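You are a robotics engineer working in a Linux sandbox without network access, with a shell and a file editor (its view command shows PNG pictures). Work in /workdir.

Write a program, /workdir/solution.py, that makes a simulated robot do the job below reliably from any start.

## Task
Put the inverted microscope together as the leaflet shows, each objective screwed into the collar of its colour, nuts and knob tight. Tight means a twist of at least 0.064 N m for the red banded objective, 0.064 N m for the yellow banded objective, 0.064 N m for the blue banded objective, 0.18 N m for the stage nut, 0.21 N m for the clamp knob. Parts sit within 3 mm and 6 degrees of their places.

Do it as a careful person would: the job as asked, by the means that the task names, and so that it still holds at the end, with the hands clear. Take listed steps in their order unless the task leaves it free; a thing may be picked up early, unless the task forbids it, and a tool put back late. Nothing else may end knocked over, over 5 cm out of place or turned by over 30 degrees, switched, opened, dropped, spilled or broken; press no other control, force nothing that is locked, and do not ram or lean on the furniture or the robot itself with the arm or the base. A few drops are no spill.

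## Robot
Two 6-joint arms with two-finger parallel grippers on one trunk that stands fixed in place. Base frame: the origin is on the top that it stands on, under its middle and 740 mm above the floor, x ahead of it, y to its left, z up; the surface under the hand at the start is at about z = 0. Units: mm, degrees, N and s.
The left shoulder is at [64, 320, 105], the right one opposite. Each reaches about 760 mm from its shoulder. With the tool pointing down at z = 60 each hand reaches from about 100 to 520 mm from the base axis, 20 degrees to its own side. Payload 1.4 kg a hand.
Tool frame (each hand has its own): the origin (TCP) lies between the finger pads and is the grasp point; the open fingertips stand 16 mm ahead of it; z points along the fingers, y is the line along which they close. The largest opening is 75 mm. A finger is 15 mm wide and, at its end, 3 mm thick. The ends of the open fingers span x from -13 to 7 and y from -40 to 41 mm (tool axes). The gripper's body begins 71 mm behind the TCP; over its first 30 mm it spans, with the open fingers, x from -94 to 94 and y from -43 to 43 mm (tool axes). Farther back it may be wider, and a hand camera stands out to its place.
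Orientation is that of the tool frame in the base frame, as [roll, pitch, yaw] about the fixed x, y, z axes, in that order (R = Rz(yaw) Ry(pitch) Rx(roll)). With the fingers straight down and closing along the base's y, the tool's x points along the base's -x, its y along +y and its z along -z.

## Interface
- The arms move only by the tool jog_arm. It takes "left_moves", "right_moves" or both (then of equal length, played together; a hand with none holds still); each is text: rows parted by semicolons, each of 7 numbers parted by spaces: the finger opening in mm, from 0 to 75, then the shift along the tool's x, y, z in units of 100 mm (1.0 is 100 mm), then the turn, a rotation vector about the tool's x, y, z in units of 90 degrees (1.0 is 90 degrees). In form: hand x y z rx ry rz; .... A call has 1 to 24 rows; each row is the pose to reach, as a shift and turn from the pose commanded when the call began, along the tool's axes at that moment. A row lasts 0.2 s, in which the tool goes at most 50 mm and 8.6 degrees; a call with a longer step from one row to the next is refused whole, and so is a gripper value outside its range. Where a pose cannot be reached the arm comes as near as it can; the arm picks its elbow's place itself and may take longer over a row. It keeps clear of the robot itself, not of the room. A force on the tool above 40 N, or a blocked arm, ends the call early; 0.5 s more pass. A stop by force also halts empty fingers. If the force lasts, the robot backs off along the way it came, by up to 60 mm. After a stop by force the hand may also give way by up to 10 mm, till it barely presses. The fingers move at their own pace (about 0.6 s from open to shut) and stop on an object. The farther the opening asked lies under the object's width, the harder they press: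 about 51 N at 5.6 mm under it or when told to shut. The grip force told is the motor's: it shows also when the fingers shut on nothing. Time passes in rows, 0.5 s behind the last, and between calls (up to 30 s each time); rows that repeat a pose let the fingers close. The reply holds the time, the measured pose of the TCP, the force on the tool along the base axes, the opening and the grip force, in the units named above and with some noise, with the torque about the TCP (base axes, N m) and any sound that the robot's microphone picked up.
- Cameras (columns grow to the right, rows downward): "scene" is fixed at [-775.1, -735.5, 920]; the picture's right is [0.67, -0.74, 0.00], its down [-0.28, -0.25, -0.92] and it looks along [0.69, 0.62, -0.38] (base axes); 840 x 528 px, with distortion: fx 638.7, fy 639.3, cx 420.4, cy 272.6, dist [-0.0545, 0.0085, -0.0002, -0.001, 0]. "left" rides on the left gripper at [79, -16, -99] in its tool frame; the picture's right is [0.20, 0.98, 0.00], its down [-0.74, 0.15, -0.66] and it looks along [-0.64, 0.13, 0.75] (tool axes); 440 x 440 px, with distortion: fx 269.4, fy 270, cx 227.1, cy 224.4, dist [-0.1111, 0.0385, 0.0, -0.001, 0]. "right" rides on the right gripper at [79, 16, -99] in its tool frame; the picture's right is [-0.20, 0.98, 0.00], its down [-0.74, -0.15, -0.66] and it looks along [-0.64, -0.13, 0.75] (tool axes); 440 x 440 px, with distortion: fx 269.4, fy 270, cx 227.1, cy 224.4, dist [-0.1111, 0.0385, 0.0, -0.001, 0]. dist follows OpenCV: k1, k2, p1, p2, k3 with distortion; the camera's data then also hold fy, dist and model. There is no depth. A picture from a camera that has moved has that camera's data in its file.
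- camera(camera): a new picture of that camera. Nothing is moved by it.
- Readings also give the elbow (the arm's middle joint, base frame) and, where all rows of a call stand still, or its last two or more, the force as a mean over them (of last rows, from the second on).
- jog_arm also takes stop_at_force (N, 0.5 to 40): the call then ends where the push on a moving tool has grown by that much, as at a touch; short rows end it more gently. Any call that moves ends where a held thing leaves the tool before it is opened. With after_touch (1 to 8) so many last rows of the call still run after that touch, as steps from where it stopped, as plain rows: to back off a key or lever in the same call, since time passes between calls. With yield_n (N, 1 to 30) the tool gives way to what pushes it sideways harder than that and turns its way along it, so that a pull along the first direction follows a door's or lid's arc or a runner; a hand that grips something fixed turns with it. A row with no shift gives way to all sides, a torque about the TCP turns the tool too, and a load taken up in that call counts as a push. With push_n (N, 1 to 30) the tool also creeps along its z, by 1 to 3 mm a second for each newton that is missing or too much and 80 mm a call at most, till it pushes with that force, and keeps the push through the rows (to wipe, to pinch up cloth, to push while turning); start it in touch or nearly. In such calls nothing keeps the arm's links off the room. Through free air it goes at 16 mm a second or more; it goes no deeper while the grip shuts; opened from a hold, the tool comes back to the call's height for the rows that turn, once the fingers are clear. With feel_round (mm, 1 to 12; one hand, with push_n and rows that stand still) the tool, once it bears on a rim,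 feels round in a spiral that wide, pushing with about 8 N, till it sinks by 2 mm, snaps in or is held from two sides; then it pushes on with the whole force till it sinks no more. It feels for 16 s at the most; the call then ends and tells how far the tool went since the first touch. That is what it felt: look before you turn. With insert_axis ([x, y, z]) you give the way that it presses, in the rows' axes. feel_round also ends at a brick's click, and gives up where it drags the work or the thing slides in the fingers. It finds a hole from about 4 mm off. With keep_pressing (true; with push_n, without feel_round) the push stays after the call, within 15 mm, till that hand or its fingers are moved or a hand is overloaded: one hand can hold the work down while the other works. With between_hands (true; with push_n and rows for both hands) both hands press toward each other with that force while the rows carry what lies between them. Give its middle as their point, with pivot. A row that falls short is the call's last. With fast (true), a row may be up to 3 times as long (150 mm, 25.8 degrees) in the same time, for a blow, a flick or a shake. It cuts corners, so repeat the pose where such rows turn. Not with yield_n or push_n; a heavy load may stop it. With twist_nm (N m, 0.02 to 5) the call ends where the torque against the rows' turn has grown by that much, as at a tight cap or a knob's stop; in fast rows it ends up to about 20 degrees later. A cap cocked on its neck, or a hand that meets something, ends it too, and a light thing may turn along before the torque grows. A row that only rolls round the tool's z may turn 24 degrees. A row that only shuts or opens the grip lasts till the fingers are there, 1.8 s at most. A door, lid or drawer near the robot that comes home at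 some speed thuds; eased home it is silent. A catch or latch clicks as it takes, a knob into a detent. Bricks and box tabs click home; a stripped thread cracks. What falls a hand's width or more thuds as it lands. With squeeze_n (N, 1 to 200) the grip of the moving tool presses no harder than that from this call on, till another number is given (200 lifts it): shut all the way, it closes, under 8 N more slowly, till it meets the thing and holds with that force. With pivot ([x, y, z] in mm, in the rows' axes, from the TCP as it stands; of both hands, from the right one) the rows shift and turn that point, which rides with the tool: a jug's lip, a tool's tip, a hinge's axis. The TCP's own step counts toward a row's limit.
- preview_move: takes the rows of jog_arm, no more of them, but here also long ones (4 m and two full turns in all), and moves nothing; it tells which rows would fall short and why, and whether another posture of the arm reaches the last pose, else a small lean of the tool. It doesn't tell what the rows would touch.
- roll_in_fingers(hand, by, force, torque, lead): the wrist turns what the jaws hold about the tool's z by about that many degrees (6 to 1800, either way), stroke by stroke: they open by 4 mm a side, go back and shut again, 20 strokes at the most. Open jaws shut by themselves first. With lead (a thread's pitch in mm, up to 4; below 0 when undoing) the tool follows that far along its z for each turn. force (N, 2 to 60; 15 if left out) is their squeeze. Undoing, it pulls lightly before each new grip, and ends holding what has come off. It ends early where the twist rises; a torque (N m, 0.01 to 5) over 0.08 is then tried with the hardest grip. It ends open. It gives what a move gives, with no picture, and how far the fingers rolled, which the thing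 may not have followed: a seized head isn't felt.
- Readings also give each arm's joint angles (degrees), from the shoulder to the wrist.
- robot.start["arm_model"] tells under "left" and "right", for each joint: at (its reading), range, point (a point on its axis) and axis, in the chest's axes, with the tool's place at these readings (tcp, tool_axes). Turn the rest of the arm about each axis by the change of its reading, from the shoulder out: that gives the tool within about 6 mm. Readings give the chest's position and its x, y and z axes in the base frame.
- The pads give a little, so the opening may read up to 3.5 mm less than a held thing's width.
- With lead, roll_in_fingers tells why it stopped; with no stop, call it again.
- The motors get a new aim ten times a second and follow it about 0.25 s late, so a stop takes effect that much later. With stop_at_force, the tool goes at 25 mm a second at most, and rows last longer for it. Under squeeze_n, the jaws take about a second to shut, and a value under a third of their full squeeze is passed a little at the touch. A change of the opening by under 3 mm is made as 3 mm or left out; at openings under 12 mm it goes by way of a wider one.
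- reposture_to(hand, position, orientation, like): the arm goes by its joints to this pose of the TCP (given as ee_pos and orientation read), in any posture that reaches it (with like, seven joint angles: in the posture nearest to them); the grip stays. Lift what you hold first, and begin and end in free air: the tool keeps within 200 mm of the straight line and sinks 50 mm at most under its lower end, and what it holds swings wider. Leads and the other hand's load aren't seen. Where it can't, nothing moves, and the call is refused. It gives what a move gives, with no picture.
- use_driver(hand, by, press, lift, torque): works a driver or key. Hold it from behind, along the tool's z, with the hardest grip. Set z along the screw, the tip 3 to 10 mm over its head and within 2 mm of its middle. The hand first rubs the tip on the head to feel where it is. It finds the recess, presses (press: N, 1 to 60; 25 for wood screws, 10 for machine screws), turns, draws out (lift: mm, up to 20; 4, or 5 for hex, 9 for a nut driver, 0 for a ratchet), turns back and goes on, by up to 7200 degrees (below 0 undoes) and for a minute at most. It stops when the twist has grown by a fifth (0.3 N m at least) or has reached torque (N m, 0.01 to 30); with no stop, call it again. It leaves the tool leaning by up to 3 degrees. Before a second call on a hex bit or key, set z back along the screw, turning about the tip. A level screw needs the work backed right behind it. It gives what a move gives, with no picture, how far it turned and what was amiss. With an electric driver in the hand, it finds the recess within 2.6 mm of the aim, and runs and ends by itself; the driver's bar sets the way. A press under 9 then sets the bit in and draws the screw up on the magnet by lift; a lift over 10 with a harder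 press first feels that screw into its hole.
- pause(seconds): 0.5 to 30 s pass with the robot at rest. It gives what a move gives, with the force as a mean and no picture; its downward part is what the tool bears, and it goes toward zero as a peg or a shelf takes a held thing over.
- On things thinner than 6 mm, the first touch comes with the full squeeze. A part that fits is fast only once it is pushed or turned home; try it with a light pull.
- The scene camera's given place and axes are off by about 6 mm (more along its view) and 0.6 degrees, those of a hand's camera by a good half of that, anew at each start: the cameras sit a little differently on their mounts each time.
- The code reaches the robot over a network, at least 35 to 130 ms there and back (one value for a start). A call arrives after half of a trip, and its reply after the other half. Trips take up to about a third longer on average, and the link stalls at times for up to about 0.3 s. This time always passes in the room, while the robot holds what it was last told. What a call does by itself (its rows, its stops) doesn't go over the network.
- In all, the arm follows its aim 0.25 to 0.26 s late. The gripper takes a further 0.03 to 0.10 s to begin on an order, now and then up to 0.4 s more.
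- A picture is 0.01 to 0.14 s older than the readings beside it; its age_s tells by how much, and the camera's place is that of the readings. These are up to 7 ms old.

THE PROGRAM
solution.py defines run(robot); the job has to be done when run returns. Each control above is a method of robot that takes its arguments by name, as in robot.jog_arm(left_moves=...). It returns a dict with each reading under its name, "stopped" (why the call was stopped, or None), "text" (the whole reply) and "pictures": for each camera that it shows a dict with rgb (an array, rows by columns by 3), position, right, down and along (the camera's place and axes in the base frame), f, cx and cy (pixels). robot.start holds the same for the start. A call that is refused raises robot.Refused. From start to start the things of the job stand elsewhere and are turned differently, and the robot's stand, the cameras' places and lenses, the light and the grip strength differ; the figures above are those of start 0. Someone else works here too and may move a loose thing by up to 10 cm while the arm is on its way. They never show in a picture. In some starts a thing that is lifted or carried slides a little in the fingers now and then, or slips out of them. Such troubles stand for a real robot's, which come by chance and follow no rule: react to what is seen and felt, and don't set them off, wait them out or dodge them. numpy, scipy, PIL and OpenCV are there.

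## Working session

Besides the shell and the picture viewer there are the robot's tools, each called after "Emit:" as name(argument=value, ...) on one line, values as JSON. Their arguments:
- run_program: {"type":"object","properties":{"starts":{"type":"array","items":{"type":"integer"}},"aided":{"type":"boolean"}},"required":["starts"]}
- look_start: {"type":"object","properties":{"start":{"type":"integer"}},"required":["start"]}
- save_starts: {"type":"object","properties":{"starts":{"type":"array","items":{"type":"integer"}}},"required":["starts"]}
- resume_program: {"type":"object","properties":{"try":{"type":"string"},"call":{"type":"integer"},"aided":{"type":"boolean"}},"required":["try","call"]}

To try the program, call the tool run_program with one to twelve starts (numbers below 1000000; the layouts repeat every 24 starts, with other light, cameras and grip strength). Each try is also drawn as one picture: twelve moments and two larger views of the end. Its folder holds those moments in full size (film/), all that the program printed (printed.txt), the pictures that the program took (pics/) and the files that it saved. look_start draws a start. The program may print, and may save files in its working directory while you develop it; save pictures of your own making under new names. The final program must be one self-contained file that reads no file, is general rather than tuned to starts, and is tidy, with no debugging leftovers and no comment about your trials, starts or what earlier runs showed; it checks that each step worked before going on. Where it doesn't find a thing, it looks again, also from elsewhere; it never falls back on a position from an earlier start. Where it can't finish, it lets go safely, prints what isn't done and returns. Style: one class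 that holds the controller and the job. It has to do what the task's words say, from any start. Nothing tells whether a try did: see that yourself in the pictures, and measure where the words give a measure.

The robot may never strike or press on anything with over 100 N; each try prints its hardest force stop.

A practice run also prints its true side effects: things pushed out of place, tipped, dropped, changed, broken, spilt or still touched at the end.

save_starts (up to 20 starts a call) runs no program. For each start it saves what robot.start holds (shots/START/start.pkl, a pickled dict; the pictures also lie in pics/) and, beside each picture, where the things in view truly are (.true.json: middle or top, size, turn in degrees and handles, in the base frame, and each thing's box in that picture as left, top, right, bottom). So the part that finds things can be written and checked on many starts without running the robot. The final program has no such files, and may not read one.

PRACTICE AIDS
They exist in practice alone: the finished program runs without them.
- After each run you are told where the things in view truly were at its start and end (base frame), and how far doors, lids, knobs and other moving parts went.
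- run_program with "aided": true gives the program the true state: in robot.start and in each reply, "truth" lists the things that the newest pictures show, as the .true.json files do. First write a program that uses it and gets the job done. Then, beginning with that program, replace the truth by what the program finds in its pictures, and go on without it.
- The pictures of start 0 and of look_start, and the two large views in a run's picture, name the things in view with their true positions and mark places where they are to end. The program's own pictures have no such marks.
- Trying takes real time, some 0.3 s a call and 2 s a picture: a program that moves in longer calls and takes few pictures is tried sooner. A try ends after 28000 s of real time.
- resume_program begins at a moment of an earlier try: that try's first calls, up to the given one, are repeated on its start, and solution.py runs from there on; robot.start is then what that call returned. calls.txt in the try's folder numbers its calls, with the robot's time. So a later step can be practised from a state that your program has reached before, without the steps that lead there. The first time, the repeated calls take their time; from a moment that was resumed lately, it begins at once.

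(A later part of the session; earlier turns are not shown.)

View /workdir/v/a.png

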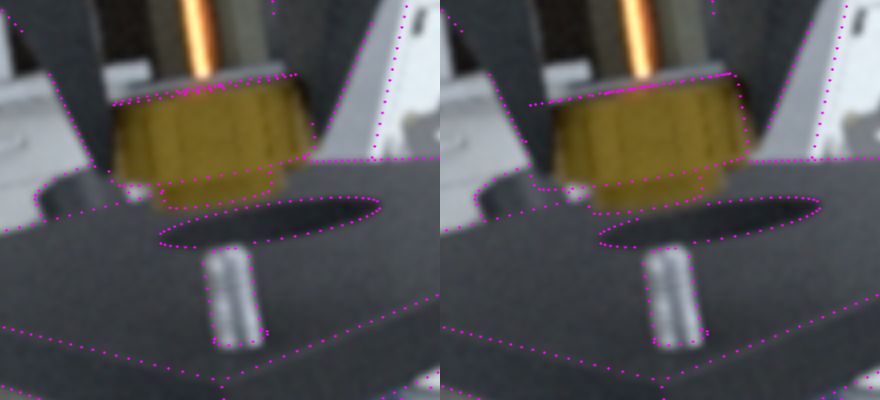

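```bash
cd /workdir; wc -l src/*.py; cat src/a_head.py
```

```text
  555 src/a_head.py
  486 src/b_see.py
  245 src/c_move.py
  378 src/d_job.py
 1664 total
"""Puts the inverted microscope together as its leaflet shows.

The hand cameras are matched against models of the stand, the parts and the
fingers. One Kalman filter turns those matches into the poses of all things and
into the errors of both arms, so every picture also improves the calibration.
Lengths are in mm and angles in degrees; poses are 4 x 4 matrices.
"""
from types import SimpleNamespace as Record

import cv2
import numpy as np
from scipy.sparse.csgraph import shortest_path
from scipy.spatial import cKDTree
from scipy.spatial.transform import Rotation

X, Y, Z = np.eye(3)


# ---------------------------------------------------------------- poses

def pose(place=(0, 0, 0), turn=(0, 0, 0)):
    """Pose from a position and a rotation vector; both may be stacks."""
    place, turn = np.broadcast_arrays(np.asarray(place, float), np.asarray(turn, float))
    out = np.zeros(place.shape[:-1] + (4, 4))
    out[..., :3, :3] = Rotation.from_rotvec(np.radians(turn).reshape(-1, 3)).as_matrix().reshape(place.shape + (3,))
    out[..., :3, 3] = place
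    out[..., 3, 3] = 1
    return out


def spin(axis, angle):
    return pose(turn=np.multiply.outer(angle, axis))


def shift(axis, length):
    return pose(np.multiply.outer(length, axis))


def twist(six):
    return pose(six[..., :3], six[..., 3:])


def untwist(frame):
    turn = Rotation.from_matrix(frame[..., :3, :3].reshape(-1, 3, 3)).as_rotvec(degrees=True)
    return np.concatenate([frame[..., :3, 3], turn.reshape(frame.shape[:-2] + (3,))], -1)


def inverse(frame):
    return np.linalg.inv(frame)


def carry(frame, points):
    """Points given in a frame, expressed in the frame's parent."""
    return np.asarray(points, float) @ np.swapaxes(frame[..., :3, :3], -1, -2) + frame[..., None, :3, 3]


def norm(vectors):
    return np.linalg.norm(vectors, axis=-1)


def unit(vectors):
    return vectors / np.maximum(norm(vectors), 1e-9)[..., None]


def screws(frame):
    """World motions (velocity at the origin, turn) for 1 mm or 1 degree along each axis of a frame."""
    axes = frame[:3, :3]
    return np.block([[axes, np.cross(frame[:3, 3], np.radians(axes).T).T], [0 * axes, np.radians(axes)]])


def grid(*ranges):
    return np.stack(np.meshgrid(*ranges, indexing='ij'), -1).reshape(-1, len(ranges))


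# ---------------------------------------------------------------- models

# Colour of each material against the table's: log red/green, log blue/green and
# log brightness, then the spread of the hue and of the brightness.
COLOURS = np.array([
    [0., 0., -.05, .05, .35],
    [.02, -.01, -.05, .07, .55],
    [.06, -.08, 0., .045, .5],
    [.02, 0., -1.25, .12, .45],
    [.9, -.06, -.7, .4, .6],
    [.22, -1.1, -.1, .45, .6],
    [-.45, .5, -.5, .27, .6],
    [.27, -.85, -.2, .35, .85],
    [-.65, -.48, -.7, .3, .7],
    [-.9, .02, -.55, .3, .5],
    [.48, .05, -.2, .22, .6],
    [.04, -.05, .35, .05, .4]])
TABLE, STEEL, CREAM, BLACK, RED, YELLOW, BLUE, BRASS, GREEN, TEAL, PINK, PAPER = range(len(COLOURS))
SOFT = 'no sharp edge'


def lathe(*profile, frame=np.eye(4), solid=True):
    """A turned body. The profile runs up its outside and down its inside: (radius, height, material onward)."""
    origin, (across, along, axis) = frame[:3, 3], frame[:3, :3].T
    cones = [[*origin, *axis, *a[:2], *b[:2], a[2]] for a, b in zip(profile, profile[1:])]
    arcs = [[*origin + axis * z, *across * r, *along * r] for r, z, *rest in profile if r and SOFT not in rest]
    radii, heights = np.array([point[:2] for point in profile]).T
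    middle = frame @ shift(Z, (heights.max() + heights.min()) / 2)
    return dict(cones=cones, arcs=arcs, solids=[[*inverse(middle)[:3].flat, radii.max(), 0, np.ptp(heights) / 2]] * solid)


def corners(x0, x1, y, z):
    return np.array([(x0, -y, z), (x1, -y, z), (x1, y, z), (x0, y, z)], float)


def band(first, second, material, edges=''):
    """Four faces between two rings of corners, with edges on the first ring (a), the second (b) or between (c)."""
    a, b = np.roll(first, -1, 0), np.roll(second, -1, 0)
    ends = dict(a=np.c_[first, a], b=np.c_[second, b], c=np.c_[first, second])
    return dict(quads=np.c_[first, a, b, second, [material] * 4], lines=[line for key in edges for line in ends[key]])


def block(x0, x1, y, z0, z1, material, edges='abc', hole=None, solid=True):
    """A box, with an upright rectangular hole (half length, half width) if one is given."""
    top, x = corners(x0, x1, y, z1), (x0 + x1) / 2
    dx, dy = hole or (0, 0)
    mouth = corners(x - dx, x + dx, dy, z1)
    pieces = [band(corners(x0, x1, y, z0), top, material, edges), band(top, mouth, material, 'b' * bool(hole))]
    if hole:
        pieces.append(band(mouth, corners(x - dx, x + dx, dy, z0), material))
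    box = [*pose((-x, 0, -(z0 + z1) / 2))[:3].flat, (x1 - x0) / 2, y, (z1 - z0) / 2]
    return merged(*pieces, dict(solids=[box] * solid))


def merged(*pieces):
    widths = dict(cones=11, quads=13, arcs=9, lines=6, solids=15)
    return {key: np.array([row for piece in pieces for row in piece.get(key, ())], float).reshape(-1, width)
            for key, width in widths.items()}


def model(*pieces):
    """Faces (cones, quads), edges (arcs, lines), solids to keep clear of, and a ball round it all."""
    body = Record(**merged(*pieces))
    ends = np.r_[body.cones[:, [0, 1, 2, 3, 4, 5, 6, 7]], body.cones[:, [0, 1, 2, 3, 4, 5, 8, 9]]]
    points = np.r_[ends[:, :3] + ends[:, 3:6] * ends[:, 7:], body.quads[:, :12].reshape(-1, 3)]
    reach = np.r_[ends[:, 6], np.zeros(4 * len(body.quads))]
    body.centre = (points.min(0) + points.max(0)) / 2
    body.radius = (norm(points - body.centre) + reach).max()
    return body


def edge_points(body, eye, density):
    """Points, tangents and curve numbers of a model's edges and outlines, about `density` to a radian of view."""
    walls = body.cones[body.cones[:, 9] > body.cones[:, 7]]
    origin, axis, (r0, z0, r1, z1) = walls[:, :3], walls[:, 3:6], walls[:, 6:10].T[..., None]
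    height = ((eye - origin) * axis).sum(1, keepdims=True)
    toward = eye - origin - axis * height
    cos = np.clip((r0 + (r1 - r0) * (height - z0) / (z1 - z0)) / (norm(toward)[:, None] + 1e-6), -1, 1)
    lines = [body.lines]
    for side in (1, -1):
        out = unit(toward) * cos + side * np.cross(axis, unit(toward)) * np.sqrt(1 - cos ** 2)
        lines.append(np.c_[origin + axis * z0 + out * r0, origin + axis * z1 + out * r1][abs(cos[:, 0]) < .99])
    lines = np.vstack(lines)
    curves = np.r_[body.arcs, np.c_[lines[:, :3], lines[:, 3:] - lines[:, :3], 0 * lines[:, :3]]]
    is_arc = np.arange(len(curves)) < len(body.arcs)
    length = norm(curves[:, 3:6]) * np.where(is_arc, 2 * np.pi, 1)
    counts = np.clip(np.round(length * density / norm(curves[:, :3] - eye)), 0, 70).astype(int)
    curve = np.repeat(np.arange(len(curves)), counts)
    t = ((np.arange(len(curve)) - (np.cumsum(counts) - counts)[curve] + .5) / counts[curve])[:, None]
    start, u, v = np.split(curves[curve], 3, axis=1)
    cos, sin, is_arc = np.cos(2 * np.pi * t), np.sin(2 * np.pi * t), is_arc[curve, None]
    return start + np.where(is_arc, u * cos + v * sin, u * t), unit(np.where(is_arc, v * cos - u * sin, u)), curve


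def hits(body, eye, rays):
    """Distance to the first face of a model along each ray, and that face's material."""
    with np.errstate(all='ignore'):
        axis, offset, (r0, z0, r1, z1) = body.cones[:, 3:6], eye - body.cones[:, :3], body.cones[:, 6:10].T
        height, climb = (offset * axis).sum(1), rays @ axis.T
        ee, ed, dd = (offset ** 2).sum(1) - height ** 2, rays @ offset.T - climb * height, 1 - climb ** 2
        slope = (r1 - r0) / (z1 - z0)
        radius = r0 + slope * (height - z0)
        a, b = dd - (slope * climb) ** 2, ed - radius * slope * climb
        root = np.sqrt(b * b - a * (ee - radius ** 2) - .05 * abs(a))
        flat = (z0 - height) / climb
        r = np.sqrt(ee + 2 * flat * ed + flat ** 2 * dd)
        cones = np.where((z0 == z1) & ((r - r0) * (r - r1) <= 0) & (flat > 0), flat, np.inf)
        for t in ((-b - root) / a, (root - b) / a):
            z = height + t * climb
            cones = np.where(((z - z0) * (z - z1) <= 0) & (t > 0) & (t < cones), t, cones)
        quad = body.quads[:, :12].reshape(-1, 4, 3) - eye
        normal = np.cross(quad[:, 2] - quad[:, 0], quad[:, 3] - quad[:, 1])
        t = (quad[:, 0] * normal).sum(1) / (rays @ normal.T)
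        side = [rays @ np.cross(quad[:, i - 1], quad[:, i]).T for i in range(4)]
        within = (np.minimum.reduce(side) >= -1e-6) | (np.maximum.reduce(side) <= 1e-6)
        depths = np.c_[cones, np.where(within & (t > 0), t, np.inf)]
    return depths.min(1), np.r_[body.cones[:, 10], body.quads[:, 12]].astype(int)[depths.argmin(1)]


TUBES = [pose((-138.9, y, 121.5), -25 * Y) for y in (32, -32)]
STUDS = [(-67.5, 62), (67.5, -62)]
LAMP_RING = shift(X, -112.5)
COLLARS = {RED: spin(Z, 180) @ shift(X, 28), YELLOW: spin(Z, 60) @ shift(X, 28), BLUE: spin(Z, -60) @ shift(X, 28)}


def stand_model():
    """The stand, seen from the middle of its four posts; x points from the eyepiece tubes to the pillar's socket."""
    pieces = [block(-155.1, 140.7, 75, 0, 44, CREAM, ''), block(-149.1, 134.7, 69, 44, 50, CREAM, ''),
              lathe((19.85, 50, STEEL, SOFT), (19.85, 52.2, STEEL), (0, 52.2), frame=shift(X, 28)),
              block(22, 34, 4, 52, 62.3, STEEL), block(90.8, 134.4, 25.8, 50, 99.8, CREAM, hole=(13.15, 16.16)),
              block(-150, -97, 59.6, 50, 77, CREAM, ''), block(-106, -97, 59.6, 77, 106, CREAM, ''),
              band(corners(-150, -97, 59.6, 77), corners(-98, -97, 59.6, 107), CREAM)]
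    for side, x, tube in zip((1, -1), (-149.1, 134.7), TUBES):
        rounding = dict(solid=False)
        pieces += [
            lathe((6, -147, CREAM, SOFT), (6, 132, SOFT), frame=pose((0, 69 * side, 44), 90 * Y), **rounding),
            lathe((6, -67, CREAM, SOFT), (6, 67, SOFT), frame=pose((x, 0, 44), 90 * X), **rounding),
            lathe((14.86, -31.7, BLACK), (14.86, 0, BLACK), (11.7, 0, BLACK), (11.7, -25, BLACK, SOFT), (0, -25), frame=tube),
            lathe((18.9, 75, BLACK), (18.9, 87.2, BLACK), (0, 87.2), frame=pose((-67.6, 0, 28), -90 * side * X)),
            dict(lines=[(-140, 75.2 * side, z, 125, 75.2 * side, z) for z in (8, 10.9)])]
    pieces += [lathe((6.95, 50, STEEL), (6.95, 110, STEEL), (0, 110), frame=pose((x, y, 0)))
               for x in (67.5, -67.5) for y in (62, -62)]
    pieces += [lathe((3, 110, STEEL, SOFT), (3, 131.3, STEEL, SOFT), (0, 132), frame=pose((x, y, 0))) for x, y in STUDS]
    return model(*pieces)


def finger_model(side):
    """One finger in the tool's axes, with its pad at y = 0."""
    def ring(z, far, thick):
        return np.array([(6.6, 0, z), (6.6, side * thick, z), (far, side * thick, z), (far, side * (8 - z) / 18, z)])

    rings = [ring(15.5, -3.5, 2.3), ring(-12.5, -28.7, 7.1), ring(-56, -68.3, 25.3), ring(-64, -75, 25.3)]
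    lines = np.array([(6.6, 2.92, 12, 6.6, 6.68, -9), (6.9, 8.37, -16, 6.6, 23.71, -52),
                      (-10.05, -.29, 8, -58.22, 2.77, -45)])
    return model(*[band(a, b, BLACK) for a, b in zip(rings, rings[1:])], dict(lines=lines * ([1, side, 1] * 2)))


def objective_model(height, colour):
    return model(lathe((8.2, 0, BRASS), (8.2, 5, STEEL, SOFT), (11.3, 5, STEEL), (11.2, height - 14, colour),
                       (11.2, height - 8, STEEL), (11.2, height - 7.2, STEEL, SOFT), (4.9, height, STEEL),
                       (2.7, height, BLACK), (0, height)))


def nut_model(radius, height, material):
    ribs = radius + .38
    return model(lathe((radius - 6, 0, material), (radius - 6, 4, material, SOFT), (radius, 4, material),
                       (ribs, 4.8, material, SOFT), (ribs, height - .8, material, SOFT), (radius, height, material),
                       (3, height, BLACK), (0, height)))


def leaflet_model():
    """The board on its easel, with the dark patch of its last drawing. It leans back along x."""
    board = shift(Z, 4.4) @ spin(Y, -60)
    sheet, patch = carry(board, corners(0, 302, 210.3, 0)), carry(board @ shift(Y, -146.5), corners(20, 72.2, 27.3, .9))
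    return model(dict(quads=[[*sheet.flat, PAPER], [*patch.flat, BLACK]],
                      lines=np.r_[np.c_[sheet, np.roll(sheet, 1, 0)], np.c_[patch, np.roll(patch, 1, 0)]],
                      solids=[[*inverse(board @ pose((151, 0, -20)))[:3].flat, 158, 218, 25],
                              [*pose((-110, 0, -20))[:3].flat, 90, 210, 20]]))


FINGERS = [finger_model(1), finger_model(-1)]
PALM = model(block(-94, 8, 70, -110, -62, BLACK, ''), band(corners(-94, 8, 70, -62), corners(-94, 8, 0, -62), BLACK))
MODELS = {
    'stand': stand_model(),
    'leaflet': leaflet_model(),
    'nosepiece': model(
        lathe((42.75, 0, STEEL), (42.75, 6.1, STEEL), (0, 6.1)),
        lathe((10.6, 6.1, BLACK), (10.6, 25, BLACK), (0, 25)),
        *[lathe((14.2, 6.1, colour), (14.2, 12.75, colour), (9.24, 12.75, colour), (9.24, 6.1), frame=frame)
          for colour, frame in COLLARS.items()]),
    'red objective': objective_model(33, RED),
    'yellow objective': objective_model(39, YELLOW),
    'blue objective': objective_model(45, BLUE),
    'stage plate': model(
        band(corners(-80, 80, 75, 0), corners(-80, 80, 75, 10), BLACK, 'abc'),
        band(corners(-80, 80, 75, 10), corners(-30, 30, 30, 10), BLACK),
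        lathe((45, 10, BLACK, SOFT), (24.3, 10, BLACK), (22, 7, BLACK, SOFT), (22, 0), solid=False),
        *[lathe((3.6, 10, BLACK), (3.6, 0, SOFT), frame=pose((x, y, 0)), solid=False) for x, y in STUDS],
        dict(solids=block(-80, 80, 75, 0, 10, BLACK)['solids'])),
    'stage nut': nut_model(13, 14, BRASS),
    'dish ring': model(lathe((21.6, 0, STEEL), (21.6, 7, STEEL, SOFT), (29, 7, STEEL), (29, 17, STEEL), (18.8, 17, STEEL),
                             (18, 12, STEEL, SOFT), (13.85, 12, STEEL), (13.85, 0))),
    'culture dish': model(lathe((17.6, 1.2, PINK), (17.6, 6.1, PINK), (0, 6.1)),
                          dict(solids=lathe((17.5, 0, PINK), (17.5, 13))['solids'])),
    'lamp pillar': model(block(-13, 13, 16, 0, 146, CREAM), block(-8.15, 8.15, 11.05, 146, 165.3, STEEL),
                         lathe((3, 165.3, STEEL, SOFT), (3, 180.3, STEEL, SOFT), (0, 181))),
    'lamp arm': model(lathe((26, 0, CREAM), (26, 16.3, CREAM), (15.7, 16.3, CREAM), (15.7, 0), frame=LAMP_RING),
                      block(-89, -17.85, 11.3, 1, 15.7, CREAM, 'ab'),
                      block(-17.85, 17.85, 19.7, 0, 22, CREAM, hole=(8.2, 11.2))),
    'clamp knob': nut_model(16, 16, BLACK),
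    'condenser': model(lathe((11.7, 0, BLACK), (14.75, 3.8, BLACK, SOFT), (14.75, 7.4, STEEL), (14.75, 10.75, BLACK),
                             (14.75, 36.2, BLACK, SOFT), (19.85, 36.2, BLACK), (19.85, 48, BLACK), (16.3, 48, BLACK),
                             (16.3, 42.3, BLACK, SOFT), (10.75, 42.3, STEEL), (0, 42.3))),
    'light filter': model(lathe((15.35, 0, GREEN), (15.85, 1, GREEN, SOFT), (15.85, 12.5, GREEN, SOFT),
                                (15.5, 13.4, GREEN), (12.8, 13.9, GREEN), (0, 13.9))),
    'lamp housing': model(lathe((24.75, 0, TEAL), (24.75, 43.8, TEAL), (18.9, 50, TEAL), (0, 50))),
    'eyepiece': model(lathe((11.3, 0, STEEL), (11.3, 22, BLACK, SOFT), (14.9, 22, BLACK), (14.9, 32.2, STEEL),
                            (14.9, 34.6, BLACK), (14.9, 44, BLACK), (12.4, 44, BLACK, SOFT), (12.4, 53, BLACK, SOFT),
                            (11.6, 54, BLACK), (7.9, 54, STEEL), (0, 54))),
    'eyecup': model(lathe((16.4, 0, BLACK), (16.4, 12, BLACK, SOFT), (19, 14.4, BLACK), (19, 20, BLACK),
                          (15.5, 20, BLACK, SOFT), (14.3, 18.2, BLACK), (13, 12, BLACK, SOFT), (13, .7))),
}


# ---------------------------------------------------------------- the arms

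# Each joint's place in the frame before it, and its axis: heading, shoulder,
# elbow, wrist pitch, wrist side, roll.
JOINTS = [((0, 0, 0), Z), ((20, 0, 105), Y), ((0, 0, 264), Y), ((-60, 0, 245), Y), ((0, 0, 74), -X), ((0, 0, 0), Z)]
TOOL = pose((44, 0, 165.9))
LIMITS = np.array([(-140, 140), (-86, 116), (5, 172), (-86, 86), (-85, 85), (-115, 115)])
MIDDLE = np.array([0, 20, 90, 60, 0, 0])

# An arm's errors, as slices of its share of the filter's state: a small shift
# and turn ahead of each joint and of the tool, each joint's gain, bend and
# sag, the camera's mount, each joint's play, and the drift that none of these explain.
LINKS = slice(0, 42)
GAIN, BEND, SAG, MOUNT, PLAY, DRIFT = (slice(first, first + 6) for first in range(42, 78, 6))
ARM_SPREAD = np.r_[
    [0] * 6, (.5, .5, .5, .15, 2, .15), (.5, .5, .5, .15, 2, .15), (.5, .5, .5, .15, 2, .15),
    (.5, .5, .5, 2, .15, .15), (.5, .5, .5, .15, .15, 2), (.5, .5, .5, .15, .15, .15),
    [1.] * 6, [.3] * 6, (0, .3, .3, .3, 0, 0), (3, 3, 4, .25, .25, .25),
    (.14, .04, .04, .06, .1, .1), (.33, .33, .33, .1, .1, .1)]
# All places are reckoned from the left arm's foot, so the right one's takes up the errors of both.
FOOT_SPREAD = {'left': (0, 0, 3, 1, 1, 0), 'right': (22, 4, 3, 1, 1, 3)}


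def chain(base, joints, errors=np.zeros(len(ARM_SPREAD))):
    """Frames of the six joints and of the tool. Joints or errors may be stacks."""
    offset = (joints - MIDDLE) / 100
    lean = np.sin(np.radians(np.cumsum(joints * [0, 1, 1, 1, 0, 0], -1)))
    load = np.cumsum(lean[..., ::-1] * [0, 0, .3, .5, .5, 0], -1)[..., ::-1]
    joints = joints + errors[..., GAIN] * offset + errors[..., BEND] * offset ** 2 + errors[..., SAG] * load + errors[..., PLAY]
    slips = twist(errors[..., LINKS].reshape(errors.shape[:-1] + (7, 6)))
    frames = [base]
    for i, (place, axis) in enumerate(JOINTS):
        frames.append(frames[-1] @ pose(place) @ slips[..., i, :, :] @ spin(axis, joints[..., i]))
    return frames[1:] + [frames[-1] @ TOOL @ slips[..., 6, :, :] @ twist(errors[..., DRIFT])]


def solve(base, tool):
    """Joint angles for tool poses, and how many degrees they have to spare (below zero: out of reach)."""
    wrist = inverse(base) @ tool @ inverse(TOOL)
    place = wrist[..., :3, 3]
    heading = np.degrees(np.arctan2(place[..., 1], place[..., 0]))
    axes = spin(Z, -heading) @ wrist
    pitch = np.arctan2(axes[..., 0, 2], axes[..., 2, 2]) % (2 * np.pi)
    side = np.degrees(np.arcsin(np.clip(axes[..., 1, 2], -1, 1)))
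    roll = np.degrees(np.arctan2(-axes[..., 0, 1] * np.cos(pitch) + axes[..., 2, 1] * np.sin(pitch),
                                 axes[..., 0, 0] * np.cos(pitch) - axes[..., 2, 0] * np.sin(pitch)))
    out, up = axes[..., 0, 3] - 20 - 74 * np.sin(pitch), axes[..., 2, 3] - 105 - 74 * np.cos(pitch)
    upper, fore = 264, np.hypot(60, 245)
    bend = np.arccos(np.clip((out ** 2 + up ** 2 - upper ** 2 - fore ** 2) / (2 * upper * fore), -1, 1))
    shoulder = np.degrees(np.arctan2(out, up) - np.arctan2(fore * np.sin(bend), upper + fore * np.cos(bend)))
    elbow = np.degrees(bend + np.arctan2(60, 245))
    joints = np.stack([heading, shoulder, elbow, np.degrees(pitch) - shoulder - elbow, side, roll], -1)
    spare = np.minimum(joints - LIMITS[:, 0], LIMITS[:, 1] - joints).min(-1)
    return joints, np.minimum(spare, np.degrees(bend) - 15)


def finger_balls():
    """Balls (x, y, z, radius) that fill the finger on the +y side, with its pad at y = 0."""
    balls = []
    for z in (14.3, 11, 7, 2.5, -3, -9, -16, -25, -36, -52):
        radius = np.interp(-z, (-15.5, 12.5, 56), (2.3, 7.1, 25.3)) / 2
        far = -3.5 + .9 * (z - 15.5) + radius
        balls += [(x, radius, z, radius) for x in np.linspace(6.6 - radius, far, 2 + int((6.6 - far) / (3.5 + 1.5 * radius)))]
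    return np.array(balls)


FINGER_BALLS = finger_balls()
PALM_BALLS = np.array([(x, y, -84, 21) for x in (-74, -44, -12) for y in (-26, 0, 26)]
                      + [(-44, 0, -120, 38), (-44, 0, -160, 38), (10, 0, -112, 22), (44, 0, -112, 22), (76, 0, -108, 20)])
# Balls of the links: the joint whose frame carries each, its place there and its radius.
LINK_BALLS = np.array([(0, 0, 0, 25, 50), (0, 0, 0, 65, 45)] + [(1, 0, 0, z, 42) for z in range(0, 265, 44)]
                      + [(2, -60, 0, z, 40) for z in range(20, 246, 45)] + [(3, 0, 0, 37, 40), (3, 0, 0, 74, 40)], float)
TRUNK = np.array([(0, 0, z, 55) for z in range(0, 500, 40)], float)


def hand_balls(gap, camera):
    finger = FINGER_BALLS + [0, gap / 2, 0, 0]
    return np.r_[finger, finger * [1, -1, 1, 1], PALM_BALLS, [[*camera[:3, 3], 20]]]


def cover(body, frame):
    """Small balls along the edges of a model at a pose."""
    points = edge_points(body, np.array([300., 200, 300]), 60)[0]
    return np.pad(carry(frame, points[::len(points) // 60 + 1]), ((0, 0), (0, 1)), constant_values=1)


def link_balls(frames):
    return np.concatenate([carry(frames[joint], LINK_BALLS[LINK_BALLS[:, 0] == joint, 1:4]) for joint in range(4)], -2)


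def between(points, radii, balls):
    """Least room between stacks of balls and other balls."""
    squares = ((points ** 2).sum(-1)[..., None] + (balls[..., None, :, :3] ** 2).sum(-1)
               - 2 * points @ np.swapaxes(balls[..., :3], -1, -2))
    return (np.sqrt(abs(squares)) - radii[:, None] - balls[..., None, :, 3]).min((-1, -2))


# ---------------------------------------------------------------- pictures

def project(view, points):
    """Pixels of points given in the camera's frame."""
    depth = np.maximum(points[..., 2], 1)
    x, y = points[..., 0] / depth, points[..., 1] / depth
    r = np.minimum(x * x + y * y, 2.5)
    k1, k2, p1, p2 = view.distortion[:4].tolist()
    (fx, _, cx), (_, fy, cy) = view.lens[:2].tolist()
    scale = 1 + (k1 + k2 * r) * r + 2 * (p1 * y + p2 * x)
    return np.stack([(x * scale + p2 * r) * fx + cx, (y * scale + p1 * r) * fy + cy], -1)


def rays_of(view, pixels):
    flat = cv2.undistortPoints(np.asarray(pixels, float).reshape(-1, 1, 2), view.lens, view.distortion)[:, 0]
    return unit(np.c_[flat, np.ones(len(flat))])


def in_picture(view, pixels):
    return ((pixels > 4) & (pixels < np.array(view.image.shape[1::-1]) - 5)).all(-1)


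def sample(image, pixels):
    pixels = pixels.astype(np.float32)
    return cv2.remap(image, pixels[..., 0], pixels[..., 1], cv2.INTER_CUBIC, borderMode=cv2.BORDER_REPLICATE)


def cast(scene, rays):
    """Depth, material and owner of what each ray from the camera meets. The scene lists (model, pose in the camera)."""
    depth, material, owner = np.full(len(rays), np.inf), np.full(len(rays), TABLE), np.full(len(rays), -1)
    for index, (body, frame) in enumerate(scene):
        centre = carry(frame, [body.centre])[0]
        spare = centre @ centre - body.radius ** 2
        near = np.flatnonzero(rays @ centre > (np.sqrt(spare) if spare > 0 else -np.inf))
        if len(near):
            distance, found = hits(body, inverse(frame)[:3, 3], rays[near] @ frame[:3, :3])
            first = distance < depth[near]
            depth[near[first]], material[near[first]], owner[near[first]] = distance[first], found[first], index
    return depth, material, owner


def subset(record, keep):
    return Record(**{key: value[keep] for key, value in vars(record).items()})


def thinned(edges, count):
    return subset(edges, slice(None, None, len(edges.curve) // count + 1))


def slack_for(body):
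    """Pixels by which a coarse search for a model may miss its edges."""
    return 2 if body.radius < 80 else 4 if body.radius < 150 else 5


def trace(view, scene, subjects, spacing=4., aside=2., framed=True):
    """The edge points of some of a scene's things that the camera should see, with the materials on both sides."""
    focal, parts = view.lens[0, 0], []
    for index in subjects:
        body, frame = scene[index]
        local, tangent, curve = edge_points(body, inverse(frame)[:3, 3], focal / spacing)
        parts.append((local, carry(frame, local), tangent @ frame[:3, :3].T, curve + 1000 * index))
    local, point, tangent, curve = map(np.concatenate, zip(*parts))
    pixel, distance = project(view, point), norm(point)
    along = project(view, point + .1 * tangent) - pixel
    edges = Record(local=local, point=point, pixel=pixel, normal=unit(along)[:, ::-1] * [1, -1], curve=curve, owner=curve // 1000)
    edges = subset(edges, (point[:, 2] > 20) & (norm(along) * distance > .025 * focal) & (in_picture(view, pixel) | (not framed)))
    edges = subset(edges, cast(scene, unit(edges.point))[0] > norm(edges.point) - .8)
    step = np.c_[edges.normal, 0 * edges.curve] * edges.point[:, 2:] * aside / focal
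    depth, material, owner = (x.reshape(2, -1).T for x in cast(scene, unit(np.r_[edges.point - step, edges.point + step])))
    edges.sides = material
    covered = (owner != edges.owner[:, None]) & (depth < norm(edges.point)[:, None] - 5)
    return subset(edges, ~covered.any(1))


def colour_steps(edges):
    """The change of log colour to expect across each edge."""
    red, blue, light = COLOURS[:, :3].T
    colours = np.c_[red, 0 * red, blue] + (light - (red + blue) / 3)[:, None]
    return colours[edges.sides[:, 1]] - colours[edges.sides[:, 0]]


def elbow_room(edges):
    """Pixels from each edge point to the next parallel edge that could be taken for it, backward and forward."""
    a, b = cKDTree(edges.pixel).query_pairs(9, output_type='ndarray').T
    a, b = np.r_[a, b], np.r_[b, a]
    strong, apart, normal = norm(colour_steps(edges)) > .5, edges.pixel[b] - edges.pixel[a], edges.normal[a]
    across = (apart * normal).sum(1)
    rival = ((edges.curve[a] != edges.curve[b]) & (abs((normal * edges.normal[b]).sum(1)) > .9)
             & (norm(apart) ** 2 - across ** 2 < 6) & ~strong[a])
    room = np.full((len(strong), 2), 99.)
    np.minimum.at(room, (a[rival], (across[rival] > 0).astype(int)), abs(across[rival]))
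    return room


def measure(view, edges, pixel, reach, room=None):
    """Offset along the normal to the likeliest edge in the picture, and a weight from 0 (none) to 1 (clear)."""
    steps = np.arange(-reach - 1, reach + 1.01, .5)
    line = pixel[:, None] + edges.normal[:, None] * steps[:, None]
    profile = sum(sample(view.image, line + edges.normal[:, None, ::-1] * [k, -k]) for k in (-1.2, 0, 1.2)) / 3
    slope, expected = profile[:, 2:] - profile[:, :-2], colour_steps(edges)
    signed = (slope * unit(expected)[:, None]).sum(2)
    strength = np.where(norm(expected)[:, None] > .5, np.maximum(signed, 0), norm(slope)) / np.sqrt(3) / view.grain
    before, here, after, steps = strength[:, :-2], strength[:, 1:-1], strength[:, 2:], steps[2:-2]
    peak = (here >= before) & (here > after) & (here > 1) & in_picture(view, line[:, 2:-2])
    if room is not None:
        peak &= (steps > -room[:, :1] / 2) & (steps < room[:, 1:] / 2)
    merit = peak * np.sqrt(np.minimum(here, 12)) * np.exp(-.5 * (steps / (.6 * reach)) ** 2)
    best = np.arange(len(pixel)), merit.argmax(1)
    fine = .25 * (before - after)[best] / np.minimum((before + after - 2 * here)[best], -1e-6)
    return np.where(merit[best] > 0, steps[best[1]] + fine, reach), np.minimum(here[best] / 5, 1) * (merit[best] > 0)


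def hues(image):
    """Log red/green, log blue/green and log brightness of each pixel."""
    logs = np.log(cv2.GaussianBlur(image, (0, 0), .7) + 8)
    return np.dstack([logs[..., 0] - logs[..., 1], logs[..., 2] - logs[..., 1], np.log(np.exp(logs).mean(2))])


def likeness(view, slack):
    """Maps of how well each pixel, or one within `slack`, shows each material and each of eight edge directions.

    With a wide slack, edges count less in clutter.
    """
    if slack not in view.maps:
        tone = hues(view.image) - view.table
        maps = [1 / (1 + (((tone[..., :2] - colour[:2]) ** 2).sum(2) / colour[3] ** 2
                          + ((tone[..., 2] - colour[2]) / colour[4]) ** 2) ** 2 / 6) for colour in COLOURS.astype(np.float32)]
        smooth = cv2.GaussianBlur(view.image, (0, 0), .6)
        across, down = (cv2.Sobel(smooth, cv2.CV_32F, *order, scale=1 / 8) for order in ((1, 0), (0, 1)))
        pixels = np.dstack(np.meshgrid(*map(np.arange, view.image.shape[1::-1])))
        for angle in np.arange(8) * np.pi / 8:
            cos, sin = float(np.cos(angle)), float(np.sin(angle))
            steep = norm(across * cos + down * sin)
            crest = np.all([steep >= sample(steep, pixels + [k * cos, k * sin]) for k in (1, -1)], 0)
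            clear = (steep - 1.3 * norm(down * cos - across * sin)) / view.grain
            maps.append(crest * np.clip(clear / 1.5 - .2, 0, 1))
        disc = cv2.getStructuringElement(cv2.MORPH_ELLIPSE, (2 * slack + 1,) * 2)
        near = np.array([cv2.dilate(m, disc) for m in maps[len(COLOURS):]])
        maps[len(COLOURS):] = near * (1 - .5 * (slack > 3) * np.roll(near, 4, 0))
        view.maps[slack] = np.array([cv2.GaussianBlur(m, (0, 0), .5 * slack) for m in maps], np.float32)
    return view.maps[slack]


def rate(view, edges, frames, slack):
    """How well traced edges agree with the picture at each of many poses in the camera, from 0 to 1."""
    maps = likeness(view, slack)
    pixel = project(view, carry(frames, edges.local).astype(np.float32))
    shown = in_picture(view, pixel)

    def read(layer, where):
        u, v = np.clip(where + .5, 0, np.array(maps.shape[:0:-1]) - 1).astype(int).transpose(2, 0, 1)
        return maps[layer, v, u], view.open[v, u]

    direction = np.round(np.arctan2(edges.normal[:, 1], edges.normal[:, 0]) * 8 / np.pi).astype(int) % 8
    edge, free = read(direction + len(COLOURS), pixel)
    colour = [read(edges.sides[:, i], pixel + k * (slack + 1) * edges.normal)[0] for i, k in enumerate((-1, 1))]
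    weight = np.where(edges.sides[:, 0] == edges.sides[:, 1], .4, 1)
    seen = weight * shown * free
    agreement = (.15 + .85 * edge) * (.1 + .9 * colour[0]) ** .5 * (.1 + .9 * colour[1]) ** .5
    return (agreement * seen).sum(1) / (.75 * seen.sum(1) + .25 * weight.sum() + 2)
```

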